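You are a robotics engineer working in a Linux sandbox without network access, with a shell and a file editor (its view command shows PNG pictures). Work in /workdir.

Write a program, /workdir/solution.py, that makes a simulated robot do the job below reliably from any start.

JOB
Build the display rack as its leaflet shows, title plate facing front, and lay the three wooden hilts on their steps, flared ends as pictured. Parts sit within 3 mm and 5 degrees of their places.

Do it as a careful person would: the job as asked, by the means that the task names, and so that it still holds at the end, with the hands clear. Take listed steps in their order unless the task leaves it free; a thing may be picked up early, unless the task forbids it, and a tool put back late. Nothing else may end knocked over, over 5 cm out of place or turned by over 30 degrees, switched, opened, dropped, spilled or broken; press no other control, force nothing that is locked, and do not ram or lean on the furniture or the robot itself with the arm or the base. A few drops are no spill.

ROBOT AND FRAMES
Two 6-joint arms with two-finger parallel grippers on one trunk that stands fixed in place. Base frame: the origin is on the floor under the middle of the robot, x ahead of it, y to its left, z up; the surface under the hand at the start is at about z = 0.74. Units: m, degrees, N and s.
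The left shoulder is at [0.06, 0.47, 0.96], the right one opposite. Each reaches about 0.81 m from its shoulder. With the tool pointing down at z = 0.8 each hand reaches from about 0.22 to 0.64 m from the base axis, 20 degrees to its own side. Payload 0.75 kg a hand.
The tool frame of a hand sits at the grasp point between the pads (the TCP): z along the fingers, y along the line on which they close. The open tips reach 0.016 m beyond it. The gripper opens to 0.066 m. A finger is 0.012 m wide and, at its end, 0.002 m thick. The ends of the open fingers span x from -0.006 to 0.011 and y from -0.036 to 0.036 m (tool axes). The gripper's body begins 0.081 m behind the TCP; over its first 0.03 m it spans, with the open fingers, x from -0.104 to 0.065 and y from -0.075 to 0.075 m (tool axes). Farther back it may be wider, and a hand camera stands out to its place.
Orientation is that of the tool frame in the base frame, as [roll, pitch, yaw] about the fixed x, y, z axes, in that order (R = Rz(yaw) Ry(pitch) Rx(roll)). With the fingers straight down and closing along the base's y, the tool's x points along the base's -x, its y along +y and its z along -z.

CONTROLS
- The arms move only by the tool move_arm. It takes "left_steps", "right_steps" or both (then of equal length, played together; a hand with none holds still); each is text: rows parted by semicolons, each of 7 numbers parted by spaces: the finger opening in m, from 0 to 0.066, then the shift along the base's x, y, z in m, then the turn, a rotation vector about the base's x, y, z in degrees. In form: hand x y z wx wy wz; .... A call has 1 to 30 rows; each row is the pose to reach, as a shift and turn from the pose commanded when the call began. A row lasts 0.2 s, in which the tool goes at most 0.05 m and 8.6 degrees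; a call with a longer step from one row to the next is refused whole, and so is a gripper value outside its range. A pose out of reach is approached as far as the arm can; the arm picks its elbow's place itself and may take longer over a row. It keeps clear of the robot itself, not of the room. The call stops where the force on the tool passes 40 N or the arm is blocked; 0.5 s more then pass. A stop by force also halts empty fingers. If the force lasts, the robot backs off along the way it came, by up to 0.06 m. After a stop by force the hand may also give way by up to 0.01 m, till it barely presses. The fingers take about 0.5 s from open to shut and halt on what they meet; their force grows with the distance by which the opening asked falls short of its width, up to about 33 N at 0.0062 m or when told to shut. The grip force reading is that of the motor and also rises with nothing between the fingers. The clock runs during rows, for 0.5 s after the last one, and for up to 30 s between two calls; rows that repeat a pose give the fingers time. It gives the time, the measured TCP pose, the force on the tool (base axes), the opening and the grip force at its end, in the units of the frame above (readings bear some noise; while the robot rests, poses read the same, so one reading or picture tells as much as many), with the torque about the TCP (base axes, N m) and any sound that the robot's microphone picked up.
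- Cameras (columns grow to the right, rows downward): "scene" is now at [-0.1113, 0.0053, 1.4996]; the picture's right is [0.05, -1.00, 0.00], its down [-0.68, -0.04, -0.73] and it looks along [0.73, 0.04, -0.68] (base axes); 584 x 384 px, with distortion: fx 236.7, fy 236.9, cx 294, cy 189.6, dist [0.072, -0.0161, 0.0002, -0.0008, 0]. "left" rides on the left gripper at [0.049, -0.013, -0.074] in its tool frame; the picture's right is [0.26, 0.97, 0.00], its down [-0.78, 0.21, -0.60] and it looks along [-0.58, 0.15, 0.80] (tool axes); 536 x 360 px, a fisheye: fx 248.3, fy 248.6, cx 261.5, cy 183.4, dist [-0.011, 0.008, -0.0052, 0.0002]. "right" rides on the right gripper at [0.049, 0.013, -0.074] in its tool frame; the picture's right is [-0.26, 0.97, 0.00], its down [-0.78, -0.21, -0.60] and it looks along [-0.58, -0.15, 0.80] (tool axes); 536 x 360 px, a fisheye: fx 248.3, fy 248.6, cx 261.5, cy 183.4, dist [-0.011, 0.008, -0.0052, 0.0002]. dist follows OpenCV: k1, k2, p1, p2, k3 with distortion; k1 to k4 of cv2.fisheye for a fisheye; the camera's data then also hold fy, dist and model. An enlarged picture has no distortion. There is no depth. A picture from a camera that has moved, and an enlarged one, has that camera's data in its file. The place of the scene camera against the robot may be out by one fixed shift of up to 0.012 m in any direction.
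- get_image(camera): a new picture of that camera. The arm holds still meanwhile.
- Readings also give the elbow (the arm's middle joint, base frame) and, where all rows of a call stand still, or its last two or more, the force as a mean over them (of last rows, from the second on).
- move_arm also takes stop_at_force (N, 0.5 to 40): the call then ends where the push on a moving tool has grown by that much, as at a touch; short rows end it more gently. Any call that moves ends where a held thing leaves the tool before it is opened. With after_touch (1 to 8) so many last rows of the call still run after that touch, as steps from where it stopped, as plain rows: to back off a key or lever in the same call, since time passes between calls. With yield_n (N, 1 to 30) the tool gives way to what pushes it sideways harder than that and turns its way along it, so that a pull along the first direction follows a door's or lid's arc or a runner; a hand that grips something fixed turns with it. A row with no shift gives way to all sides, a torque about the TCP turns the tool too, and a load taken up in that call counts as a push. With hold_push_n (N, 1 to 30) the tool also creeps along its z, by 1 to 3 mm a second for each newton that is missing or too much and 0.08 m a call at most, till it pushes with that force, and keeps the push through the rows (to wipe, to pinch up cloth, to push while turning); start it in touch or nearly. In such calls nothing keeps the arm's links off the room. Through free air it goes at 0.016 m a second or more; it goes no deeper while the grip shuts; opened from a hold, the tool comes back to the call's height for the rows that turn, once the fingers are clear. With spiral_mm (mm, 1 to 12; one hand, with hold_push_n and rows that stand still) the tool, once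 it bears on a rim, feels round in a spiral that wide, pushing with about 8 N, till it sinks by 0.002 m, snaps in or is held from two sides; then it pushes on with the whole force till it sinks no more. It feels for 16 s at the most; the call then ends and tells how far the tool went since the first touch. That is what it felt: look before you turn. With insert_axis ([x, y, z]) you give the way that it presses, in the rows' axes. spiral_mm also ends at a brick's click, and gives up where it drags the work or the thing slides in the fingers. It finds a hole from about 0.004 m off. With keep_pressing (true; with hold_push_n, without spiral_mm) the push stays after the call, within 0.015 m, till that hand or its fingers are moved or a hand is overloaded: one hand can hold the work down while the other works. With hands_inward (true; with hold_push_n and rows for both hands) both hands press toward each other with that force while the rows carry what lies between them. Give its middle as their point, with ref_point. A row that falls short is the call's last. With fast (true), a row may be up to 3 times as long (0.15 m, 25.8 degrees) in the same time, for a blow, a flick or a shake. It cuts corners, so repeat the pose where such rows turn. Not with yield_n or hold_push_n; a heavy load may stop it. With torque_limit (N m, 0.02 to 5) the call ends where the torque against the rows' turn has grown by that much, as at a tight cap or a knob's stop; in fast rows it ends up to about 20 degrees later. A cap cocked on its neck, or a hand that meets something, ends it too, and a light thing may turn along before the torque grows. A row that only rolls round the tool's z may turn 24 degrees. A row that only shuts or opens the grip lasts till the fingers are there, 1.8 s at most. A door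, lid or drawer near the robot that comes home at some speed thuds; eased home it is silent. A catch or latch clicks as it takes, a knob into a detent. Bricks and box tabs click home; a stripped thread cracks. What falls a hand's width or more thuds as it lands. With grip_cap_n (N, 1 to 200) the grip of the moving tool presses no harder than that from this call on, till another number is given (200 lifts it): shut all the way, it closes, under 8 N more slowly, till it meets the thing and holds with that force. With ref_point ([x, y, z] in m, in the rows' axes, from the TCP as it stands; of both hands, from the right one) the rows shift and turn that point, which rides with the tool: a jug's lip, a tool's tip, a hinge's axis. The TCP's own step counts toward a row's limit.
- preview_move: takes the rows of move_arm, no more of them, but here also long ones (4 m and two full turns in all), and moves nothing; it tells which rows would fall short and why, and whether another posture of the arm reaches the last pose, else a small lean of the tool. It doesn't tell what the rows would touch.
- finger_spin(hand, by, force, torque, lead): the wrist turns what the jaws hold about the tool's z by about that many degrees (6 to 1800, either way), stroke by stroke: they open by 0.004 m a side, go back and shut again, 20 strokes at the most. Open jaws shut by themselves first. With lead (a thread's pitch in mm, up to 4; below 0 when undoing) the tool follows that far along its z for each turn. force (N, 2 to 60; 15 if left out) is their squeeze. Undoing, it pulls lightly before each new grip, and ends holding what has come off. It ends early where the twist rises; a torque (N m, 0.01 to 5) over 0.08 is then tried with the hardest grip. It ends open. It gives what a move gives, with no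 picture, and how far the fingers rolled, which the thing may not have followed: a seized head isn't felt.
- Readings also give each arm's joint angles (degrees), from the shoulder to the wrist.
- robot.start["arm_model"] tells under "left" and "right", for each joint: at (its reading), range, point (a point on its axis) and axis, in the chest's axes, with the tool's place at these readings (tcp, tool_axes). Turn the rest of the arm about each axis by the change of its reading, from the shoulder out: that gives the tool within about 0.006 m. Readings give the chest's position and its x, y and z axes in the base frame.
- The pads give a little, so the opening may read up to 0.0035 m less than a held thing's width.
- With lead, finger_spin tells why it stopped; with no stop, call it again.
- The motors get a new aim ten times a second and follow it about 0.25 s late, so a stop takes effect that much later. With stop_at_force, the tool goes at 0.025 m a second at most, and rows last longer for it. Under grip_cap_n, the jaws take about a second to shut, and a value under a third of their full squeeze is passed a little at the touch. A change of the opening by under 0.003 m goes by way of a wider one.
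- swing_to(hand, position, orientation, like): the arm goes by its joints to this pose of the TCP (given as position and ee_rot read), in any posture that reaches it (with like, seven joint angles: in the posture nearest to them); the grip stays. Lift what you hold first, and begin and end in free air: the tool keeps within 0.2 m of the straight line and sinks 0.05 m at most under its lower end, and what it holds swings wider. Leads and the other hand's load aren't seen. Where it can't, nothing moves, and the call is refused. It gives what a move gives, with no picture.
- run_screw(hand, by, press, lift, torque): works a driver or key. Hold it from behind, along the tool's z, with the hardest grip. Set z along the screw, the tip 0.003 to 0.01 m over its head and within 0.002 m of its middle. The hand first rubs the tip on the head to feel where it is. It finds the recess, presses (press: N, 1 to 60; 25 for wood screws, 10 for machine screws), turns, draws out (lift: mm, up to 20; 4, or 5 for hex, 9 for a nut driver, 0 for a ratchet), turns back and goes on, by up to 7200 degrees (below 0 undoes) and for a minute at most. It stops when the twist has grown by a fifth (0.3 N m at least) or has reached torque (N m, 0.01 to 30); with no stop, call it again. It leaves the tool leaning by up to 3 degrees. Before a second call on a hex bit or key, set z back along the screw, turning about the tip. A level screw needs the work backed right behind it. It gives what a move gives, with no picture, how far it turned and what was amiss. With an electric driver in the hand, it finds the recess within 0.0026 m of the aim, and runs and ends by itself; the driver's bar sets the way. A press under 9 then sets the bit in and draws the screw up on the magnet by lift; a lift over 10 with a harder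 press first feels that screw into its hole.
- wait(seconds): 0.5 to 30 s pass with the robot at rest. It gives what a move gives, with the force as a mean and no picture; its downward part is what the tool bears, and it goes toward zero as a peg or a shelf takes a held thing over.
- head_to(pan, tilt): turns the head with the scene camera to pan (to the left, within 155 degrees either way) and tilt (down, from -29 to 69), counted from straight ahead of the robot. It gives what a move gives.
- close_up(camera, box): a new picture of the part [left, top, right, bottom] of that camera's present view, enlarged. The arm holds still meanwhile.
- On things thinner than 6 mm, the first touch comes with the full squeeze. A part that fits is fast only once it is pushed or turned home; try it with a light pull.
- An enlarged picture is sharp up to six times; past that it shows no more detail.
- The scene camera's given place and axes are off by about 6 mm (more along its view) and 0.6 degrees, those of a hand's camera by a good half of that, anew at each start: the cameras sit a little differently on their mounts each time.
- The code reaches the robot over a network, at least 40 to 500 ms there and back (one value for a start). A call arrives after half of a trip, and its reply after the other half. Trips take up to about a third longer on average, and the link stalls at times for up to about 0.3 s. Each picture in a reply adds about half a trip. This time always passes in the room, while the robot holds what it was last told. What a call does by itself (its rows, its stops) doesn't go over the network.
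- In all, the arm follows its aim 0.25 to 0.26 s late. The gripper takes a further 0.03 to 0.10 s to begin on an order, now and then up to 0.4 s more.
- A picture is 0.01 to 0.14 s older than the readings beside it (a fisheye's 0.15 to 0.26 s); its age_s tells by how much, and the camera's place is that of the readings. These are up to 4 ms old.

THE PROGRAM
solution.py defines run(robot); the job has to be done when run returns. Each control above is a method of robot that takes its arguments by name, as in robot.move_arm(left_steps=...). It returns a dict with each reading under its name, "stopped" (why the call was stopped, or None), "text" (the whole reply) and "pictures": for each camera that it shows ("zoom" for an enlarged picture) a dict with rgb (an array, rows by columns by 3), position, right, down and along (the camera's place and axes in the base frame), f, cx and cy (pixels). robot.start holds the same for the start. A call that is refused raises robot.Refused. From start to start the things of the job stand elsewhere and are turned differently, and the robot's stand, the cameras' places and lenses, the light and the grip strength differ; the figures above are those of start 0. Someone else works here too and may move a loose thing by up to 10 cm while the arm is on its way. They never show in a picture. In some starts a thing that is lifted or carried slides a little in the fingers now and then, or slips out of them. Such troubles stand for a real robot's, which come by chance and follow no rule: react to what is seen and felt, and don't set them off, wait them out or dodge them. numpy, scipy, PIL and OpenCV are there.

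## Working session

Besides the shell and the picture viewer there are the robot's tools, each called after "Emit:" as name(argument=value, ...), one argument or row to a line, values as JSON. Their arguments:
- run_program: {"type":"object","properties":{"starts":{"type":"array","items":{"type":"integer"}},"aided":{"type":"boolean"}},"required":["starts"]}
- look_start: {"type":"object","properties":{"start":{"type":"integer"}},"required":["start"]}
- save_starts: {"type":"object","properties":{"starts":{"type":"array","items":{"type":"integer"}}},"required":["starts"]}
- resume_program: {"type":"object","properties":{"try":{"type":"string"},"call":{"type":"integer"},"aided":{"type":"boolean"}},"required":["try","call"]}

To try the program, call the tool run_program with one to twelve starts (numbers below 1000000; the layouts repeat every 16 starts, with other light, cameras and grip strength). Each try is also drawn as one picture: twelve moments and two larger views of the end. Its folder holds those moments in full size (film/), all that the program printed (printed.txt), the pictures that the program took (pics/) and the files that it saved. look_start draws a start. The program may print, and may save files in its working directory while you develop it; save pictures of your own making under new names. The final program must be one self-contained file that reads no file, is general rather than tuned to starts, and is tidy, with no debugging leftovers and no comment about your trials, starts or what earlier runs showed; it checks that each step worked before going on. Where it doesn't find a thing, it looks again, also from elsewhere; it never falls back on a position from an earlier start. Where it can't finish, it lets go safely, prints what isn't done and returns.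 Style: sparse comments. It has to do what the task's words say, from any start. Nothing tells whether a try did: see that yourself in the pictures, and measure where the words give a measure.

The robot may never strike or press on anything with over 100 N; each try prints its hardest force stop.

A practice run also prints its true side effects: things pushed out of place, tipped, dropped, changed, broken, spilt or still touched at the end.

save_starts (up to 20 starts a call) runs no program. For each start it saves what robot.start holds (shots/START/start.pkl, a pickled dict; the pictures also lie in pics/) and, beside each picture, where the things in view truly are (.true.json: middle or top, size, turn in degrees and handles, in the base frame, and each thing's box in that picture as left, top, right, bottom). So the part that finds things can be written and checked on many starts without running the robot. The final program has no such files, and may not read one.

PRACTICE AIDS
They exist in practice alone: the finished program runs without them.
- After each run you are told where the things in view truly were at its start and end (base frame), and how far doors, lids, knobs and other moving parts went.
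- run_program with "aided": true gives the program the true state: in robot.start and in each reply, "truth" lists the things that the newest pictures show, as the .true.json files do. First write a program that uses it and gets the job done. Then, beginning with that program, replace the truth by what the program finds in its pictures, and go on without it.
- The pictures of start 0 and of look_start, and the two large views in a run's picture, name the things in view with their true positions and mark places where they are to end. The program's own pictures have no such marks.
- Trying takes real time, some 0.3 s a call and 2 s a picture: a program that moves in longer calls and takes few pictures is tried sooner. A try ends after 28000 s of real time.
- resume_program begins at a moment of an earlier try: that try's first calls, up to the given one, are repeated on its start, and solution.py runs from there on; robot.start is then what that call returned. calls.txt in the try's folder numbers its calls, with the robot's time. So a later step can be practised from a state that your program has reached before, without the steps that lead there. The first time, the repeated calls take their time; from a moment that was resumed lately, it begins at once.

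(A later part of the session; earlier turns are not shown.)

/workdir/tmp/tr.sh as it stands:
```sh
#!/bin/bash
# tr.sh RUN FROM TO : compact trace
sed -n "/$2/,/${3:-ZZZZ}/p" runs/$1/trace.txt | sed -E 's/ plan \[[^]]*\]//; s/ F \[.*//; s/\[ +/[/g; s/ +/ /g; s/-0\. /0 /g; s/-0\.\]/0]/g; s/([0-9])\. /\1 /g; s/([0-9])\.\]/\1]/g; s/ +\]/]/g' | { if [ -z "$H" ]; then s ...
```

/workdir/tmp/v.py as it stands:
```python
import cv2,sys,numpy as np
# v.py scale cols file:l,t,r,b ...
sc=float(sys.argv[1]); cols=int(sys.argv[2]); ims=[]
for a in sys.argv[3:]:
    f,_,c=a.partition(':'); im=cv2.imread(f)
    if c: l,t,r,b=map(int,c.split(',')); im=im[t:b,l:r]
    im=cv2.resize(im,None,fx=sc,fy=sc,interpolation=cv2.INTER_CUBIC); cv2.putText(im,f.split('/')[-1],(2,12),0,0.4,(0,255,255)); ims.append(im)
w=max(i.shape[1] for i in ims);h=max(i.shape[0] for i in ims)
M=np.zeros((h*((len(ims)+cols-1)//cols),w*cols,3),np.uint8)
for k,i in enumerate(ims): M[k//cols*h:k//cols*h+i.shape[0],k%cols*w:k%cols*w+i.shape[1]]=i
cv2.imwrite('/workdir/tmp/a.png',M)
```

```bash
cd /workdir && rm -f tmp/a.png && P=runs/029_start61/pics && ./py tmp/v.py 1.3 2 $P/096_zoom.png $P/097_zoom.png $P/098_zoom.png $P/104_left.png $P/108_left.png $P/112_left.png; cat src/f_kinds.py
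```

```text
# ---------------------------------------------------------------- sorts of parts

class Grasp:
    """The tool's pose in a part's frame. One that is askew becomes the square one if the part turns in the fingers."""

    def __init__(self, T, width, cost=0.0, square=None):
        self.T, self.width, self.cost, self.square = T, width, cost, square or self
        self.opening = min(width + 14, WIDEST)

    def turned(self, S):
        return Grasp(S @ self.T, self.width, self.cost)

    def open_fingers(self, *distances):
        return [finger for mm in distances for finger in fingers_at(backed(self.T, mm), self.opening)]


def pinching(point, R, depth):
    return pose(point, R) @ at(-TIP[0], 0, depth - TIP[2])


def backed(T, mm):
    return T @ at(0, 0, -mm)


class Kind:
    """How a part looks, how it can lie and where it can be pinched.

    colour: brightness range, redness and greenness, as logarithms against the mat.
    turns: the rotations that leave it the same. downs: directions that can point down at rest.
    pinches: point, closing axis, width, how far the tips pass the point, and cost.
    blind: an axis along which it is hard to make out.
    """

    def __init__(self, name, count, shape, colour, turns, downs, pinches, homes=(), blind=(0, 0, 0)):
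        self.name, self.count, self.shape, self.colour = name, count, shape, colour
        self.downs, self.pinches, self.homes, self.blind = downs, pinches, homes, blind
        self.turns = [pose(R=R) for R in turns]
        self.centre = (shape.points.min(0) + shape.points.max(0)) / 2
        self.radius = np.linalg.norm(shape.points - self.centre, axis=1).max()
        self.pitch = np.clip(self.radius / 25, 1.4 * MM, 3 * MM)
        self.last_seen = np.array([0, 0.35, 0])

    def grasps(self):
        found, own, turns = [], Obstacles(self.shape.solids), np.array(self.turns)
        for (point, axis, width, depth, cost), flip, k in itertools.product(self.pinches, SIDES, range(24)):
            z = rot(axis, 15 * k) @ align(np.round(axis), axis) @ np.roll(np.round(axis), 1)
            R = np.c_[np.cross(flip * axis, z), flip * axis, z]
            T = pinching(np.array(point) * MM, R, depth)
            sight = unit(self.centre - apply(T, nominal_mount(0)[:3, 3]))
            grasp = Grasp(T, width, cost + 6 * max(abs(sight @ self.blind) - 0.6, 0))
            hand = fingers_at(T, width + 2) + grasp.open_fingers(12) + [(T, PALM_SHAPES[1])]
            twins = turns @ T
            if not any(np.abs(twins - g.T).max((1, 2)).min() < 1e-4 for g in found) and own.clearance(hand, MM, 0) > 0:
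                found.append(grasp)
        return found

    def resting(self, R):
        return pose(-(R @ self.centre) * [1, 1, 0] - EZ * (self.shape.points @ R[2]).min(), R)

    def rests(self, downs):
        """Poses on the plane z = 0, turned in steps that the edge search can bridge."""
        poses = []
        for down in map(unit, downs):
            period = 360 / sum(np.allclose(S[:3, :3] @ down, down) for S in self.turns)
            count = int(np.ceil(np.radians(period) * self.radius / (3.2 * self.pitch))) if period > 20 else 1
            R = align(down, -EZ) if down[2] < 0.99 else rot(EX, 180)
            poses += [self.resting(rot(EZ, period * k / count) @ R) for k in range(count)]
        return poses

    def leanings(self):
        """More directions that may point down where the part leans on something."""
        if self.radius > 0.05:
            return [unit(d) + 0.17 * e for d in self.downs for e in (EX, -EX, EZ, -EZ) if abs(unit(d) @ e) < 0.5]
        z, turn = 1 - (np.arange(70) + 0.5) / 35, np.arange(70) * 2.39996
        found = list(map(unit, self.downs))
        for d in np.c_[np.sqrt(1 - z * z) * np.cos(turn), np.sqrt(1 - z * z) * np.sin(turn), z]:
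            if min(between(S[:3, :3] @ d, other) for other in found for S in self.turns) > 15:
                found.append(d)
        return found[len(self.downs):]

    def likeness(self, rgb, mat):
        """From 0 to 1: how like this part's colour each pixel is."""
        r, g, b = np.moveaxis(np.log((rgb + 6) / (np.float32(mat) + 6)), -1, 0)
        low, high, red, green = self.colour
        light = (r + g + b) / 3
        off = ((light - np.clip(light, low, high)) / 0.2) ** 2 + ((r - b - red) / 0.26) ** 2
        return np.exp(-0.5 * (off + ((g - (r + b) / 2 - green) / 0.14) ** 2) ** 2)


def sorts():
    def about(axis, count):
        return [rot(axis, 360 * k / count) for k in range(count)]

    def hilt(colour, look, x):
        return Kind(colour + " hilt", 1, hilt_shape(), look, about(EZ, 24), [(1, 0, -0.02)],
                    [((0, 0, -3), EY, 33, 9, 0)], [at(x, -310, 22) @ pose(R=rot(EX, 90 * s)) for s in SIDES])

    black = (-2.5, -0.75, -0.42, -0.04)
    upright = Kind("upright", 2, upright_shape(), (-0.25, 0.7, -0.04, 0.02), about(EZ, 1), [-EZ, EY, -EY],
                   [((8, 0, 38), EY, 19, 4, 0), ((-15, 0, 25), EY, 19, 4, 0.8), ((42, 0, 70), EY, 19, 4, 1.2),
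                    ((-50, 0, 15), EY, 19, 4, 3.0), ((55, 0, 20), EY, 19, 4, 2.0),
                    ((50, 0, 72), EX, 50, 4, 3.0), ((-52, 0, 15), EZ, 30, 4, 3.0)],
                   [at(57.5, y, 16) for y in (215, 285)])
    flips = about(EZ, 2) + [rot(EX, 180), rot(EY, 180)]
    across = [(EY, 24, 3, 0), (EZ, 13.6, 3, 0.5)] + [(rot(EX, 15 * s) @ EY, 25.2, 0.5, 12) for s in SIDES]
    rail = Kind("rail", 1, rail_shape(), (-0.4, 0.4, 0.33, 0.02), flips, [-EZ, EY],
                [((s, 0, 0), axis, width, depth, cost + (s / 90) ** 2) for s in (0, 28, 42, 60, 78, 104)
                 for axis, width, depth, cost in across], [at(112.5, -305, 16.8, 90)])
    peg = Kind("peg", 2, peg_shape(), black, about(EZ, 24), [-EZ, (1, 0, 0.09), EZ],
               [((0, 0, 53), EY, 14.8, 4, 0), ((0, 0, 36.5), EY, 11.3, 4, 0), ((0, 0, 22.5), EY, 20.8, 4, 1.5),
                ((0, 0, 10), EY, 7.2, 3, 0.8)])
    saddle = Kind("saddle", 6, saddle_shape(), black, about(EZ, 2), [-EZ, EY, EZ, EX, (0.684, 0, -0.73)],
                  [((0, 0, 4), EY, 16, 2, 0), ((14, 0, 7), EY, 16, 3, 0.4), ((0, 0, 10), EX, 42, 3, 0.4),
                   ((0, 0, -6), EY, 9, 2, 1.0)] + [((18, 3.5 * j, 10), EZ, 20.2, 2, 1.5) for j in SIDES], blind=EX)
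    plate = Kind("title plate", 1, plate_shape(), (-0.8, 0.7, 0.5, 0.2), about(EZ, 1), [EX, -EX],
                 [((0, 0, 20), EX, 2.9, 3, 0), ((0, 27, 19), EX, 2.9, 3, 1.0), ((0, -27, 19), EX, 2.9, 3, 1.0),
                  ((0, 20, 15), EZ, 30, 0.7, 1.0), ((0, -20, 15), EZ, 30, 0.7, 1.0)], [at(-152.5, 0, 0.5)])
    return [upright, rail, peg, saddle, plate, hilt("cream", (0.15, 0.9, -0.12, 0.0), -47.5),
            hilt("red", (-0.8, 0.1, 0.6, -0.32), 27.5), hilt("brown", (-0.9, -0.25, 0.02, -0.09), -122.5)]
```

View /workdir/tmp/a.png

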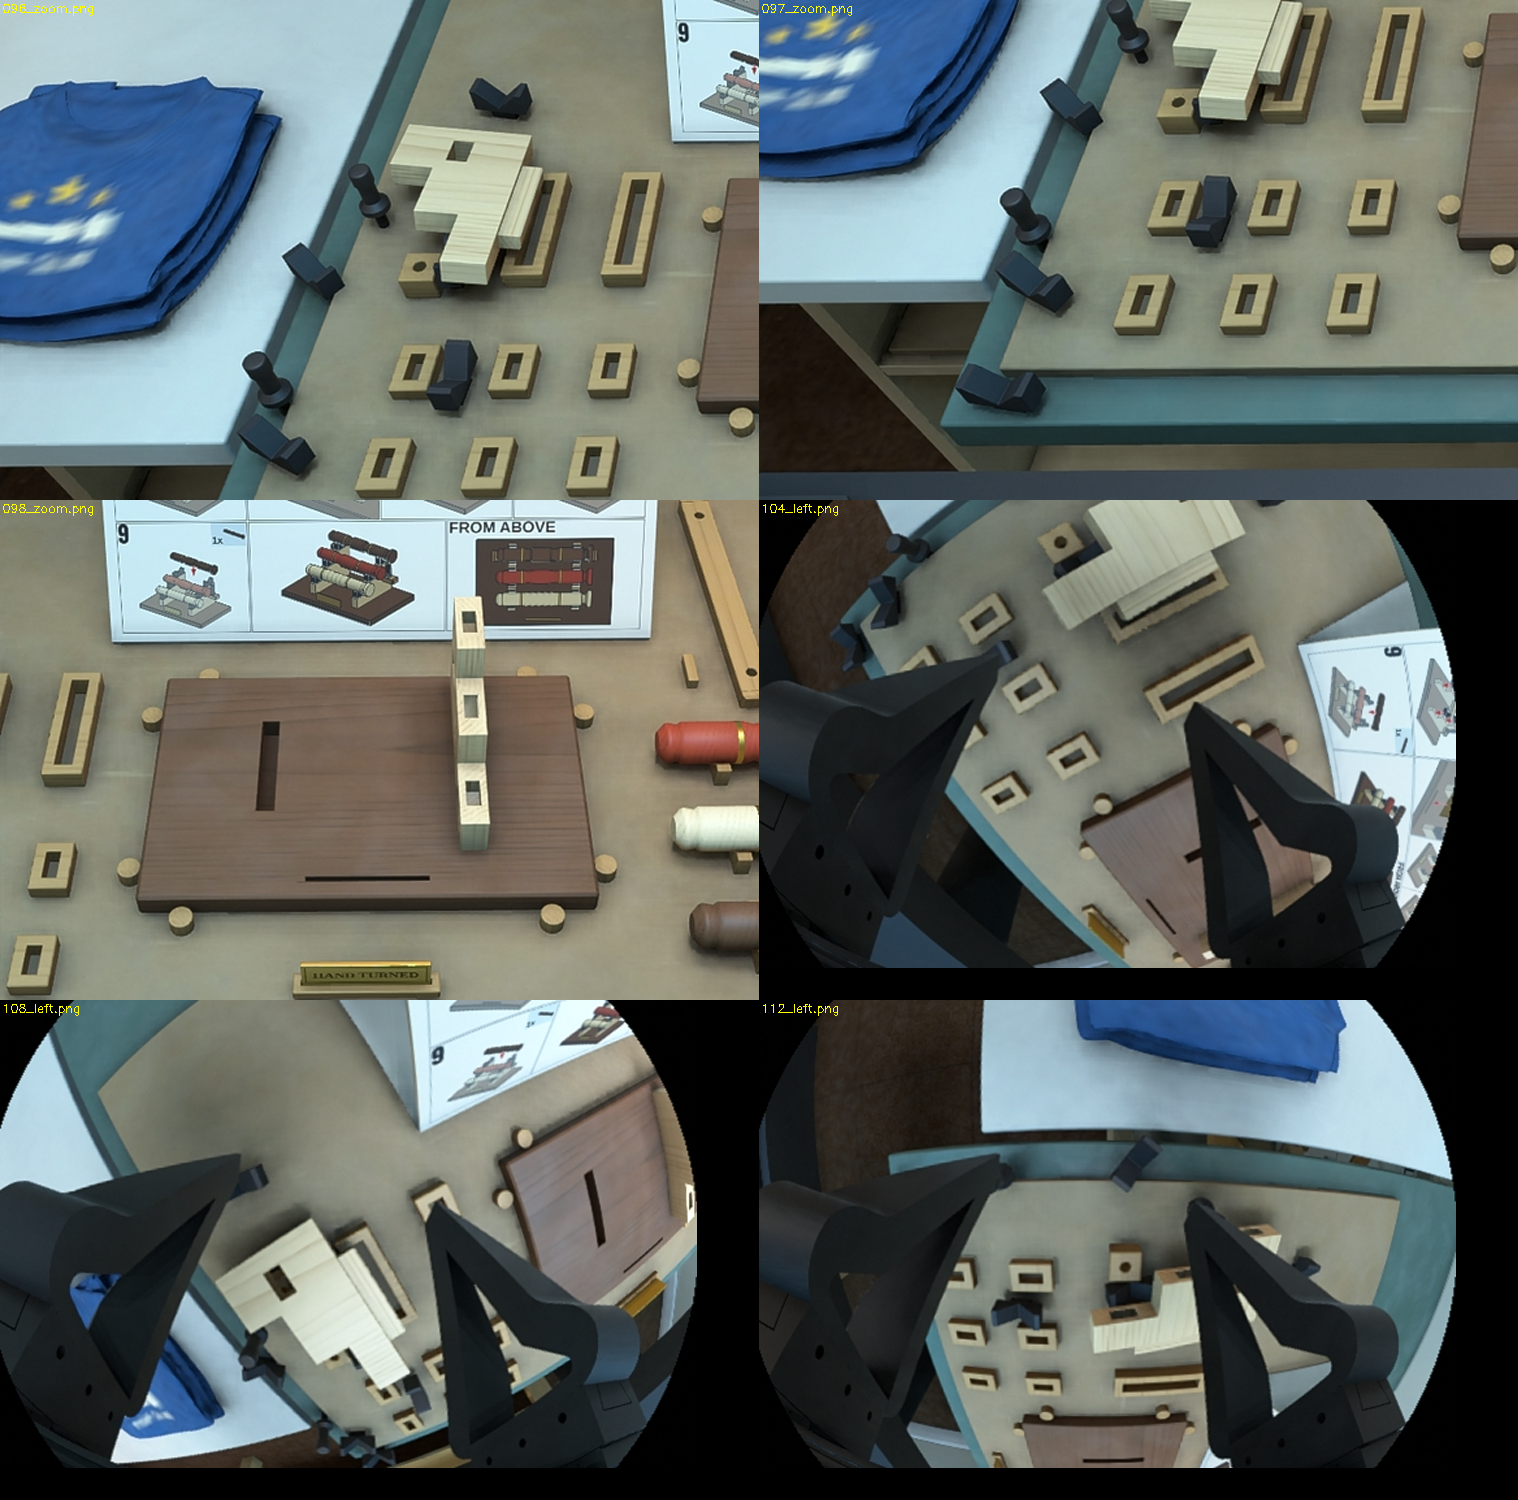

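```bash
cd /workdir && cat tmp/rp.py tmp/st.py tmp/r1.py; cat exp/debug.py | head -200
```

```text
"""rp.py RUN STATE LAST: replay logged replies through the present code"""
exec(open('/workdir/tmp/st.py').read())
run_,first,last=sys.argv[1],int(sys.argv[2]),int(sys.argv[3])
L={e[0]:e for e in pickle.load(open('/workdir/runs/%s/log.pkl'%run_,'rb'))}
PIC=dict(zip([n for n in sorted(L) if 'camera' in L[n][2]],sorted((f[:-4] for f in glob.glob('/workdir/runs/%s/pics/*.png'%run_) if '/000_' not in f),key=lambda f:int(f.split('/')[-1].split('_')[0]))))
class End(BaseException): pass
class Replay:
    class Refused(Exception): pass
    def __init__(s): s.n=first; s.t=0
    def __getattr__(s,name):
        def f(**k):
            s.n+=1
            if s.n>last: raise End
            e=L[s.n]
            if e[1]!=name or k.get('camera')!=e[2].get('camera'): print('diverged at',s.n,name,k.get('camera'),e[1]); raise End
            o=dict(e[3],text='',pictures={}); s.last=o; s.t=o.get('time',s.t)
            if 'camera' in k:
                c='zoom' if name=='close_up' else k['camera']; o['pictures'][c]=loadpic(PIC[s.n])
            return o
        return f
j=load(run_,first); r=Replay(); r.start=None; j.robot=j.bench.robot=r
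for a in j.arms.values(): a.robot=r
os.chdir('/workdir/tmp/smoke')
try: j.work()
except End: pass
print(open('/workdir/tmp/smoke/trace.txt').read())
"""load(run,call): a Job restored from a debug run's state"""
from dev import *
import types
os.makedirs('/workdir/tmp/smoke',exist_ok=True); _cwd=os.getcwd(); os.chdir('/workdir/tmp/smoke'); exec(open('/workdir/exp/debug.py').read()); os.chdir(_cwd)
class R0:
    Refused=KeyError; n=0; t=0
def load(run,call):
    global RESUME
    S=pickle.load(open('/workdir/runs/%s/states.pkl'%run,'rb')); RESUME=dict(start=S['start'],state=S[call]); JOB.clear()
    return Job(R0())
exec(open('/workdir/tmp/st.py').read())
import time
j=load('028_start55',621); b=j.bench; g=[g for g in j.goals if g.part is None][0]; p=b.loose(g.kind)[0]
def show(tag,g,p):
    P=Planner(b,j.arms,g); t=time.time(); r=P.fetch([p]); t1=time.time()-t; s='fetch' 
    if r is None: r=P.snatch([p]); s='snatch'
    if r is None: print(tag,'NONE'); return
    arm,_,gr=r; T=p.world@gr.T
    print(tag,s,arm.name,toolinfo(T),'w',gr.width,np.degrees(arm.solve(T,0)).round(),'room %.1f'%(b.obstacles([p]).clearance(arm.hand(T,gr.opening-4))*1000),'t %.1f %.1f'%(t1,time.time()-t-t1),flush=True)
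show('orig',g,p)
rng=np.random.default_rng(1); sh=apply(j.arms[1].base,j.arms[1].chain.shoulder); b.parts.remove(p)
for gg in (g,):
  for k in range(14):
    kind=gg.kind; d=unit(kind.downs[k%2]); x=rng.uniform(0.29,0.31); y=rng.uniform(0.2,0.3)
    T=shifted(kind.resting(rot(EZ,rng.uniform(0,360))@align(d,-EZ)),[x,y,0]); p=Part(kind,T,FLAT); b.parts.append(p)
    show('%s down%d dist %.3f'%(kind.name,k%2,np.linalg.norm(p.centre-sh)),gg,p); b.parts.remove(p)


import pickle, time, traceback
np.set_printoptions(precision=2,suppress=True,linewidth=220)
RESUME=None; STOP_AFTER=None; MAXT=99; NT=[]
class Skip(BaseException): pass
def stop_now(): NT.clear(); raise Skip
LOG=[]; STATES={}; OUT=open('trace.txt','w')
def say(*a): print(*a,file=OUT,flush=True)
class Wrap:
    def __init__(s,r,n=0): s.r=r; s.start=r.start; s.Refused=r.Refused; s.n=n; s.t=0; s.pic=0
    def __getattr__(s,n):
        def f(**k):
            o=getattr(s.r,n)(**k); s.n+=1; s.t=o.get('time',s.t); s.last=o
            LOG.append((s.n,n,k,{a:b for a,b in o.items() if a not in('pictures','text')}))
            snd=[l for l in o['text'].split('\n') if 'sound' in l.lower() or 'hear' in l.lower()]
            if snd: say('   SOUND',s.n,snd)
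            return o
        return f
def overlay(view,marks,gain=1.3):
    im=np.ascontiguousarray((255*(view.rgb/255.)**(1/gain)).astype(np.uint8)[...,::-1])
    for m in marks:
        uv=view.project(apply(m.thing.world,m.P)); sup=getattr(m,'support',np.zeros(len(m)))
        for p,s in zip(uv,sup): cv2.circle(im,(int(p[0]*16),int(p[1]*16)),11,(0,255,0) if s>0.4 else (0,0,255),-1,cv2.LINE_AA,4)
    return im
def mmdeg(d): return np.r_[d[:3]*1000,np.degrees(d[3:])].round(1)
def diff(A,B): return np.r_[(B-A)[:3,3]*1000,np.degrees(logr(B[:3,:3]@A[:3,:3].T))]
def toolinfo(T): z=T[:3,2]; return 'tilt %2.0f az %4.0f camz %.1f'%(between(z,-EZ),np.degrees(np.arctan2(z[1],z[0])),(T@nominal_mount(1))[2,2])
def patch(cls):
    def deco(f):
        old=getattr(cls,f.__name__); setattr(cls,f.__name__,lambda self,*a,**k:f(old,self,*a,**k))
    return deco
@patch(Job)
def look(old,self,arm,parts=(),goal=None):
    hosts=goal.hosts if goal else []
    t=time.process_time(); rel=[p.T for p in parts]; hb=[h.world for h in hosts]; c0=arm.camera.T
    fit=old(self,arm,parts,goal); n=self.robot.n; V=fit.views
    Q=lambda *a:' '.join('%.2f/%d'%fit.quality(*a,view=v) for v in V)
    s='  look %d %s q%s cam %s'%(n,arm.name[0],Q(),mmdeg(offset(c0,arm.camera.T))[:3])
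    for p,T in zip(parts,rel): C=pose(p.kind.centre); s+=' | %s m%.2f %s %s'%(p.name,p.merit,Q(p),mmdeg(offset(T@C,p.T@C)))
    for h,T in zip(hosts,hb): s+=' | host %.2f/%d %s roll %.1f'%(*fit.quality(h),(h.T[:3,3]*1000).round(1),np.degrees(logr(h.T[:3,:3]))[0])
    if getattr(self,'watch',None): s+=' SHORT %.2f'%(self.watch[0].short(self.watch[1])*1000)
    say(s); cv2.imwrite('o_%04d.jpg'%n,np.hstack([np.pad(overlay(v,[m for m in fit.marks if m.view is v]),((0,max(w.size[1] for w in V)-v.size[1]),(0,0),(0,0))) for v in V]),[1,88])
    return fit
@patch(Job)
def close_on(old,self,arm,part,grasp):
    T=part.world@grasp.T; say(' close_on',self.robot.n,arm.name,part.name,toolinfo(T),'at',(apply(grasp.T,[0.003,0,0.013])*1000).round(),'w',grasp.width,'centre',(part.centre*1000).round(1))
    try: old(self,arm,part,grasp)
    finally: say('   closed',self.robot.n,'width %.1f'%arm.width,'off',diff(T,arm.tool.world))
@patch(Job)
def set_in(old,self,arm,goal):
    T=arm.tool_for(goal.world); q=arm.solve(T,0); self.goal=goal; self.pushes=0; self.tries=0
    say(' set_in',self.robot.n,goal.name,arm.name,toolinfo(T),None if q is None else np.degrees(q).round()); part=arm.held
    old(self,arm,goal); say('   result',diff(goal.world,part.world),'merit %.2f'%part.merit)
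    SUM.append('%d/%d'%(self.pushes,self.tries))
@patch(Arm)
def inch(old,self,point,targets,way):
    if self.held is None:
        loc=apply(inv(self.tool.world),point); due=old(self,point,targets,way); say('   prod inch',JOB[0].robot.n,'want %.2f got %s'%((targets[-1]-point)@way*1000,((apply(self.tool.world,loc)-point)*1000).round(2))); return due
    j=JOB[0]; g=j.goal; loc=apply(inv(self.held.world),point); due=old(self,point,targets,way); N=lambda p:g.error(shifted(g.world,p-apply(g.world,g.nose)))
    isnose=np.linalg.norm(loc-g.nose)<0.012
    e=g.error(self.held.world) if isnose else N(apply(self.held.world,loc)); ew=N(targets[-1]); ed=N(due); h=ew[0]-g.depth
    j.pushes+=len(targets)>2; j.tries+=abs(h-4.5)<0.3
    say('   %s %d h %.1f->%.1f aim %s plan %s err %s rot %s F %s'%('slide' if not isnose else 'PUSH' if h<0 else 'inch',j.robot.n,h,e[0]-g.depth,ew[1].round(1),(ed[1]-ew[1]).round(1),(e[1]-ew[1]).round(1),diff(g.world,self.held.world)[3:].round(1),np.round(j.robot.last[self.name+'_contact_force'])))
    return due
@patch(Arm)
def stir(old,self,*a):
    j=JOB[0]; g=j.goal; old(self,*a); e=g.error(self.held.world); SUM.append('s')
    say('   STIR %d h %.1f err %s F %s'%(j.robot.n,e[0]-g.depth,e[1].round(1),np.round(j.robot.last[self.name+'_contact_force'])))
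@patch(Job)
def press_home(old,self,arm,goal):
    r=old(self,arm,goal); say('   home',self.robot.n,r,diff(goal.world,arm.held.world),'w %.1f'%arm.width); return r
@patch(Job)
def look_at_held(old,self,arm,goal=None):
    p=arm.held; T=p.T; old(self,arm,goal); C=pose(p.kind.centre); d=mmdeg(offset(T@C,p.T@C))
    if np.abs(d).max()>1.5: say('    shifted in hand m%.2f'%p.merit,d)
@patch(Job)
def slide_home(old,self,arm,goal):
    r=old(self,arm,goal); say('   home',self.robot.n,r,diff(goal.world,arm.held.world),'w %.1f'%arm.width); return r
@patch(Job)
def push_home(old,self,goal,part):
    say(' nudge',self.robot.n,'short %.1f'%(goal.short(part)*1000)); SUM.append('N'); self.watch=(goal,part)
    try: old(self,goal,part)
    finally: self.watch=None
    say('   result',diff(goal.world,part.world))
@patch(Planner)
def prod(old,self,*a):
    r=old(self,*a); say('   prod',r[0].name,toolinfo(pose(R=r[1]))); return r
@patch(Planner)
def snatch(old,self,*a):
    r=old(self,*a); SUM.append('SNATCH'); say(' snatch',r and (r[0].name,r[2].width,toolinfo(r[1].world@r[2].T))); return r
@patch(Job)
def hand_over(old,self,giver,X,grasp): say(' hand_over',self.robot.n,(X[:3,3]*1000).round(),toolinfo(giver.tool_for(X))); SUM.append('H'); old(self,giver,X,grasp)
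@patch(Job)
def inspect(old,self,goal,part): say(' inspect',self.robot.n,goal.name); old(self,goal,part); say('   result',diff(goal.world,part.world),'merit %.2f'%part.merit)
@patch(Job)
def put_down(old,self,*a): say(' put_down',self.robot.n); SUM.append('PUT'); old(self,*a)
@patch(Job)
def search(old,self,kind): say(' search',self.robot.n,kind.name); SUM.append('SEARCH'); old(self,kind)
@patch(Job)
def sight(old,self,arm,part):
    r=old(self,arm,part)
    if not r: say('   NOT AS EXPECTED',part.merit); SUM.append('moved')
    return r
@patch(Trouble)
def __init__(old,self,*a):
    old(self,*a)
    if JOB: say(' TROUBLE',JOB[0].robot.n,a[0][:100],[round(x.width,1) for x in JOB[0].arms.values()]); SUM.append('T'); NT.append(1)
@patch(Job)
def recover(old,self,*a): (len(NT)>MAXT) and stop_now(); old(self,*a)
@patch(Bench)
def hunt(old,self,*a,**k):
    n=len(self.parts); t=time.process_time(); old(self,*a,**k)
    say('  hunt %.1fs'%(time.process_time()-t),[(p.name,round(float(p.merit),2),(p.centre*1000).round().astype(int).tolist(),round(between(p.world[:3,2],EZ))) for p in self.parts[n:]])
ARM=('rest','astray','base','mount','error','doubt','told','bias','way','aim','q','opening','width','mount_quality')
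def snapshot(j):
    b=j.bench; fr=[None,b.plinth,j.arms[1].camera,j.arms[-1].camera]+b.parts
    return dict(parts=[(p.name,p.T,fr.index(p.parent),p.placed,getattr(p,'play',None)) for p in b.parts],plinth=b.plinth.T,head=(b.head.T,b.head.cov),
        whole=dict(f=b.whole.f[0],fy=b.whole.f[1],cx=b.whole.c[0],cy=b.whole.c[1],model=b.whole.model,dist=b.whole.k,shape=b.whole.rgb.shape),
        arms={s:({k:copy.deepcopy(getattr(a,k)) for k in ARM},a.tool.T,fr.index(a.held)) for s,a in j.arms.items()},goals=[fr.index(g.part) if g.part in fr else 0 for g in j.goals])
def restore(j,st):
    b=j.bench; K={k.name:k for k in b.kinds}; b.parts=[Part(K[p[0]],p[1],FLAT) for p in st['parts']]; fr=[None,b.plinth,j.arms[1].camera,j.arms[-1].camera]+b.parts
    for p,d in zip(b.parts,st['parts']): p.parent,p.placed,p.play,p.merit=fr[d[2]],d[3],d[4],0.8
    b.plinth.T=st['plinth']; b.head=Frame(st['head'][0]); b.head.cov=st['head'][1]; b.whole=View(dict(st['whole'],rgb=np.zeros(st['whole']['shape'],np.uint8)),b.head)
    for s,(d,T,h) in st['arms'].items():
        a=j.arms[s]; a.__dict__.update(d); a.tool.T=T; a.held=fr[h]; a.place(a.q)
        for sd,f in zip(SIDES,a.fingers): f.T=at(0,sd*a.width/2,0)
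    for g,i in zip(j.goals,st['goals']):
        g.part=fr[i]
        if g.part: g.part.play=g.play
@patch(Job)
def advance(old,self,goal):
    STATES[self.robot.n]=dict(snapshot(self),time=self.robot.t); pickle.dump(STATES,open('states.pkl','wb')); say('-- state',self.robot.n,goal.name,'t=%.0f'%self.robot.t); old(self,goal)
class Done(BaseException): pass
@patch(Job)
def achieve(old,self,goal):
    if goal.part: return
    if goal.host.part is None or any(u.part is None for u in goal.uprights) or goal.name in SKIP: return
    SUM.clear(); NT.clear(); say('=====',goal.name,self.robot.n)
    try: old(self,goal)
    except (Skip,Trouble):
        SUM.append('FAILED'); FAILS.append(1)
        try: self.recover(goal,True)
        except (Skip,Trouble): raise Done
        raise Done
    finally: ALL.append('%s: %s'%(goal.name.replace(' saddle of step ','').replace('right','R').replace('left','L'),' '.join(SUM)))
    if STOP_AFTER and goal.name==STOP_AFTER: raise Done
SUM=[]; ALL=[]; JOB=[]; FAILS=[]; SKIP=()
@patch(Job)
def __init__(old,self,robot):
    if RESUME:
        keep=Arm.anchor,Arm.calibrate; Arm.anchor=lambda s:None; Arm.calibrate=lambda s,v:None; robot.start=RESUME['start']
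    old(self,robot); JOB.append(self)
    if RESUME: Arm.anchor,Arm.calibrate=keep; restore(self,RESUME['state']); self.get_bearings=lambda:None
_run=run
def run(robot):
    global RESUME
    if RESUME: RESUME=min(RESUME,key=lambda r:abs(r['time']-robot.start['time']))
    robot=Wrap(robot,RESUME['call'] if RESUME else 0); t=time.time(); robot.t=robot.start['time']
    st=dict(robot.start); st['pictures']={k:dict(p,rgb=np.zeros((8,8,3),np.uint8)) for k,p in st.get('pictures',{}).items()}; STATES['start']=RESUME['start'] if RESUME else st
    try: _run(robot)
    except Done: pass
    except Exception: say(traceback.format_exc()); print(traceback.format_exc()[-900:])
    finally:
        pickle.dump(LOG,open('log.pkl','wb')); print(' | '.join(ALL)); print('calls',robot.n,'sim %.0f real %.0f cpu %.0f'%(robot.t,time.time()-t,time.process_time()))
        if JOB: pickle.dump([(p.name,p.centre,p.world) for p in JOB[0].bench.parts],open('end.pkl','wb'))
```

```bash
cd /workdir && W=200 tmp/tr.sh 029_start59 '===== right peg' '===== left peg' | head -90; W=200 tmp/tr.sh 029_start56 '===== right peg' 'put_down'
```

```text
===== right peg 235
-- state 235 right peg t=390
 look 239 l q0.73/635 cam [-0.6 0.8 0.3] | peg m0.79 0.79/61 [0 -0.1 -0.3 -0.3 1 0]
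 look 241 l q0.75/545 cam [0.8 0.4 -0.8] | peg m0.83 0.83/49 [-0.2 0 0.2 0.1 0 0]
 close_on 241 left peg tilt 44 az 33 camz -1.0 at [1 0 52] w 14.8 centre [-12.5 178 30.1]
 closed 245 width 13.2 off [1.78 -1.29 1.23 -0.16 -0.4 -0.14]
 look 248 l q0.76/569 cam [0.6 0.2 0.9] | peg m0.76 0.76/26 [0.7 1 0.4 0.9 0.3 0]
-- state 248 right peg t=426
 hand_over 248 [-158 -89 109] tilt 75 az -106 camz -0.6
 look 251 l q0.58/367 cam [0.7 0.4 0.5] | peg m0.38 0.38/26 [0.4 -0.2 0 0 -0.6 0.1]
 shifted in hand m0.66 [6.6 0.3 7 1 -20.6 0.6]
 look 253 r q0.54/397 cam [-0.7 0.9 -3.3] | peg m0.15 0.16/71 [0.8 1.2 -0.7 -0.1 0.3 0]
 look 255 r q0.51/352 cam [1.5 -1.3 1.5] | peg m0.07 0.10/79 [-0.2 -0.6 0.1 -0.7 -0.6 0]
 TROUBLE 257 the peg wasn't caught [25.3, 13.2]
-- state 257 right peg t=455
 hand_over 257 [-167 -94 121] tilt 70 az -114 camz -0.6
 look 260 l q0.62/254 cam [2.3 -2 1.6] | peg m0.70 0.70/30 [-0.7 -0.6 0.1 0.3 0.2 0]
 look 262 r q0.58/395 cam [0.8 -0.6 -0.4] | peg m0.18 0.20/63 [1.2 0.7 -1.4 0 1.6 0]
 look 265 r q0.49/416 cam [-1.2 0.6 -1.5] | peg m0.11 0.15/81 [1.9 -0.7 1.2 1.1 2.2 0]
 TROUBLE 267 the peg wasn't caught [25.3, 13.2]
 put_down 267
 inspect 273 rail
 look 278 l q0.70/627 0.81/961 0.78/1146 cam [-0.6 -0.4 -0.1] | rail m0.77 0.83/70 0.75/200 0.80/63 [0.1 0.3 0.4 -0.3 -0.2 0.2]| host 0.75/653 [13.5 70.1 19.5] roll 0.1
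 result [-0.3 0.39 -0.07 0.03 -0.79 0.31] merit 0.77
 search 278 right peg
 hunt 16.1s [('saddle', 0.75, [182, 256, 15], 0), ('peg', 0.67, [-18, 269, 10], 95)]
-- state 284 right peg t=506
 look 286 l q0.73/607 cam [-0.8 0.4 0.8] | peg m0.79 0.79/85 [0.8 0 -0.9 -0.4 -1.1 0]
 look 288 l q0.73/553 cam [1.2 0.5 0.7] | peg m0.79 0.79/96 [-0.6 0.1 0.5 0 0.1 0]
 close_on 288 left peg tilt 19 az -138 camz -0.6 at [1 0 22] w 20.8 centre [-18.8 269.2 9.8]
 closed 292 width 19.6 off [-0.36 -0.18 -1.63 -0.01 -0.06 -0.17]
 look 295 l q0.74/558 cam [0.2 -0.1 1.4] | peg m0.79 0.79/96 [-0.7 0.1 0.7 -0.6 0.3 0]
-- state 295 right peg t=556
 hand_over 295 [-139 -60 111] tilt 63 az -114 camz -0.9
 look 298 l q0.61/507 cam [1.6 -0.9 0.2] | peg m0.64 0.64/96 [-0.1 0 0.1 0.1 0.1 0]
 look 301 r q0.72/386 cam [-0.2 0.7 -1.4] | peg m0.59 0.59/46 [0.4 -0.6 -0.5 -0.2 0.8 0]
 look 304 r q0.71/306 cam [-1.3 0.6 2.5] | peg m0.54 0.54/49 [0.8 0.1 -0.4 0.1 0.1 0]
 close_on 304 right peg tilt 73 az 112 camz -0.8 at [-1 -1 53] w 14.8 centre [-139 -67.5 139.3]
 closed 308 width 13.3 off [-0.46 -0.64 -1.36 -0.2 0.49 -0.42]
 look 314 r q0.69/653 cam [-0.7 -0.9 1.6] | peg m0.42 0.58/41 [0.4 1.2 -0.1 1.1 0.2 0]
-- state 314 right peg t=602
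 set_in 314 right peg right tilt 61 az 90 camz -0.9 [27 58 54 68 56 82]
 look 318 r q0.71/681 0.75/921 0.70/1111 cam [-0.6 0.7 2.8] | peg m0.44 0.69/39 0.31/54 0.40/65 [-0.2 -0.1 0.3 -0.7 0.2 0]| host 0.76/459 [13.6 -70.2 19.3] roll -0.3
 shifted in hand m0.64 [-1.5 -0.7 3.6 -1.3 -1.5 0.1]
 look 323 r q0.75/639 0.76/908 0.72/1042 cam [-1.2 0.2 0.6] | peg m0.68 0.65/42 0.68/51 0.72/26 [0.3 0.2 -1.3 0.6 0.4 0]| host 0.77/484 [13.7 -70.1 19.3] roll -0.2
 inch 324 h 4.5->4.7 aim [-0.4 -0.7 0] err [0 1.7 0] rot [-0.5 0.4 -0.2]
 inch 325 h 2.0->2.1 aim [-0.1 -0.2 0] err [0.9 0 0] rot [-0.3 0 0.3]
 PUSH 326 h -4.5->-3.8 aim [0 0 0] err [0.8 -0.1 0] rot [0 0.2 0.1]
 look 331 r q0.75/704 0.76/881 0.73/998 cam [-1 0.4 0.2] | peg m0.63 0.56/36 0.72/47 0.41/8 [0.2 0.4 -0.5 0.5 -0.2 -0.1]| host 0.80/602 [13.8 -70.1 19.3] roll -0.2
 home 331 True [-0.23 0.5 0.17 0.42 0.7 -0.05] w 13.2
 look 337 r q0.73/721 0.75/893 0.73/1042 cam [-1.1 0.8 0.2] | peg m0.68 0.67/52 0.69/60 0.95/19 [-0.3 0.1 -0.2 -0.1 -0.2 0]| host 0.78/609 [13.9 -70 19.2] roll -0.1
 result [-0.06 0.46 -0.02 0.57 0.51 0] merit 0.68
===== left peg 337
===== right peg 258
-- state 258 right peg t=484
 look 262 l q0.73/661 cam [1.1 -0.3 0.3] | peg m0.01 0.08/45 [0.2 1.9 6.5 0.2 1.3 0]
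 hunt 4.8s [('peg', 0.6, [-197, 225, 18], 0)]
 NOT AS EXPECTED 0.00597183202243408
-- state 262 right peg t=512
 look 265 l q0.71/291 cam [-0.7 0.9 -0.3] | peg m0.55 0.55/52 [-0.3 0.8 -4.5 -0.5 -1.5 0]
 hunt 2.5s []
 look 267 l q0.71/233 cam [-0.1 -1 -0.5] | peg m0.56 0.56/47 [0.7 -0.2 0.2 0.9 0.1 0]
 close_on 267 left peg tilt 44 az -165 camz -1.0 at [-1 0 52] w 14.8 centre [-196.8 225.1 13.7]
 closed 271 width 12.6 off [-0.65 0.09 -0.76 -0.05 0.08 0.27]
 look 274 l q0.74/191 cam [-0.2 -1 -1.1] | peg m0.48 0.52/23 [0.9 0.3 -0.4 0.6 -0.1 0]
-- state 274 right peg t=549
 hand_over 274 [-107 -87 112] tilt 69 az -98 camz -0.6
 look 276 l q0.62/450 cam [1.5 -0.9 0.5] | peg m0.40 0.45/22 [-0.5 0.7 0.6 0.3 -0.6 0.2]
 shifted in hand m0.64 [-5.1 1.6 10.8 3.4 18 1]
 look 278 r q0.63/473 cam [0.5 0.6 -0.6] | peg m0.55 0.55/53 [2.1 -0.7 -2.7 -1.7 -0.6 0]
 look 281 r q0.59/529 cam [0.2 0.2 -0.4] | peg m0.43 0.51/70 [-1.1 0.1 0.5 -0.2 -0.4 0]
 close_on 281 right peg tilt 56 az 115 camz -0.0 at [1 0 36] w 11.3 centre [-84.1 -76.6 141.7]
 TROUBLE 287 the peg wasn't caught [24.9, 12.5]
 closed 287 width 24.9 off [18 -31.4 26.78 0.54 -0.08 -0.64]
-- state 287 right peg t=584
 put_down 287
```

```bash
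cd /workdir && rm -f tmp/a.png && R=runs/029_start59 && S=runs/029_start56 && ./py tmp/v.py 1.3 2 $R/o_0248.jpg $R/o_0251.jpg $R/o_0253.jpg $R/o_0255.jpg $S/o_0276.jpg $S/o_0281.jpg; W=200 tmp/tr.sh 029_start51 '===== right peg' 'put_down'; W=200 tmp/tr.sh 029_start62 '===== right peg' 'put_down'
```

```text
===== right peg 283
-- state 283 right peg t=497
 look 287 l q0.78/604 cam [-1.2 -2.2 0.2] | peg m0.75 0.75/59 [-0.4 -0.4 0.9 -0.5 0.7 0]
 look 289 l q0.76/586 cam [-1.6 3.2 -0.2] | peg m0.78 0.78/52 [0.1 0.1 0.1 0.2 0 0]
 close_on 289 left peg tilt 45 az 62 camz -1.0 at [0 1 52] w 14.8 centre [-192.4 254 18.9]
 closed 293 width 13.1 off [0.05 -0.94 0.11 -0.07 -0.1 -0.03]
 look 296 l q0.76/644 cam [-0.3 0.7 0.6] | peg m0.61 0.61/28 [-0.3 0.3 -0.2 0.5 0 0]
-- state 296 right peg t=527
 hand_over 296 [-213 -30 114] tilt 70 az -100 camz -0.5
 look 299 l q0.64/181 cam [2 1.1 0.4] | peg m0.59 0.59/27 [0 -0.2 0 -0.6 0.4 0]
 shifted in hand m0.72 [5.2 4 7.1 12.7 -15.3 0.4]
 look 301 r q0.53/403 cam [0.1 -0.2 -1.1] | peg m0.12 0.13/71 [0.4 0.4 1.9 -0.8 -0.6 0]
 look 304 r q0.46/360 cam [0.1 -1 1] | peg m0.08 0.10/78 [1.2 0.3 1.2 0 0.3 0]
 TROUBLE 306 the peg wasn't caught [25.1, 13.1]
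-- state 306 right peg t=557
 put_down 306
===== right peg 339
-- state 339 right peg t=594
 look 344 l q0.74/592 cam [0.1 0.7 0.1] | peg m0.56 0.56/51 [-0.7 -0.5 -1.7 -0.2 -0.4 0]
 hunt 10.3s []
 look 346 l q0.72/596 cam [0.8 0.3 0.3] | peg m0.65 0.65/46 [0.3 0.2 0.5 0.2 0.2 0]
 close_on 346 left peg tilt 45 az -117 camz -1.0 at [0 -1 52] w 14.8 centre [-54.5 304 28.7]
 closed 350 width 13.0 off [-1.06 -0.64 -2.1 -0.41 0.04 0.22]
 look 353 l q0.71/606 cam [0.6 0.3 -0.2] | peg m0.72 0.72/25 [0.5 -0.1 0.2 0.5 -1.3 -0.1]
 shifted in hand m0.75 [0.7 -0.1 0.3 0.4 -1.9 -0.1]
-- state 353 right peg t=647
 hand_over 353 [-123 24 120] tilt 73 az -103 camz -0.4
 look 355 l q0.67/435 cam [1 0.8 0.4] | peg m0.39 0.41/24 [-0.1 0.3 0.1 0.7 0 0]
 shifted in hand m0.51 [-5.4 -3.6 5.7 -10.4 15.8 1.2]
 look 357 r q0.64/401 cam [1 -0.5 -0.1] | peg m0.24 0.45/59 [2.1 1.8 -3.7 -1.4 -0.8 0]
 look 359 r q0.62/416 cam [1.1 -0.8 0.1] | peg m0.26 0.44/74 [0.7 0.7 0 0.4 -0.4 0]
 TROUBLE 361 the peg wasn't caught [24.9, 13.0]
-- state 361 right peg t=668
 hand_over 361 [-84 17 106] tilt 55 az -107 camz -0.8
 look 364 l q0.61/737 cam [0.5 0.2 0.4] | peg m0.52 0.52/31 [-2.3 -3 0.1 0.6 0.9 0.1]
 shifted in hand m0.61 [-2.9 -2.8 0.7 1.2 1 0.3]
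 look 366 r q0.56/690 cam [1.3 -0.3 0.3] | peg m0.13 0.21/70 [0.1 0.5 1 -0.1 0 0]
 look 369 r q0.54/715 cam [0.3 -0.1 -0.1] | peg m0.08 0.11/80 [0.1 0.1 -0.5 0.8 -1.4 0]
 TROUBLE 371 the peg wasn't caught [24.9, 13.0]
 put_down 371
```

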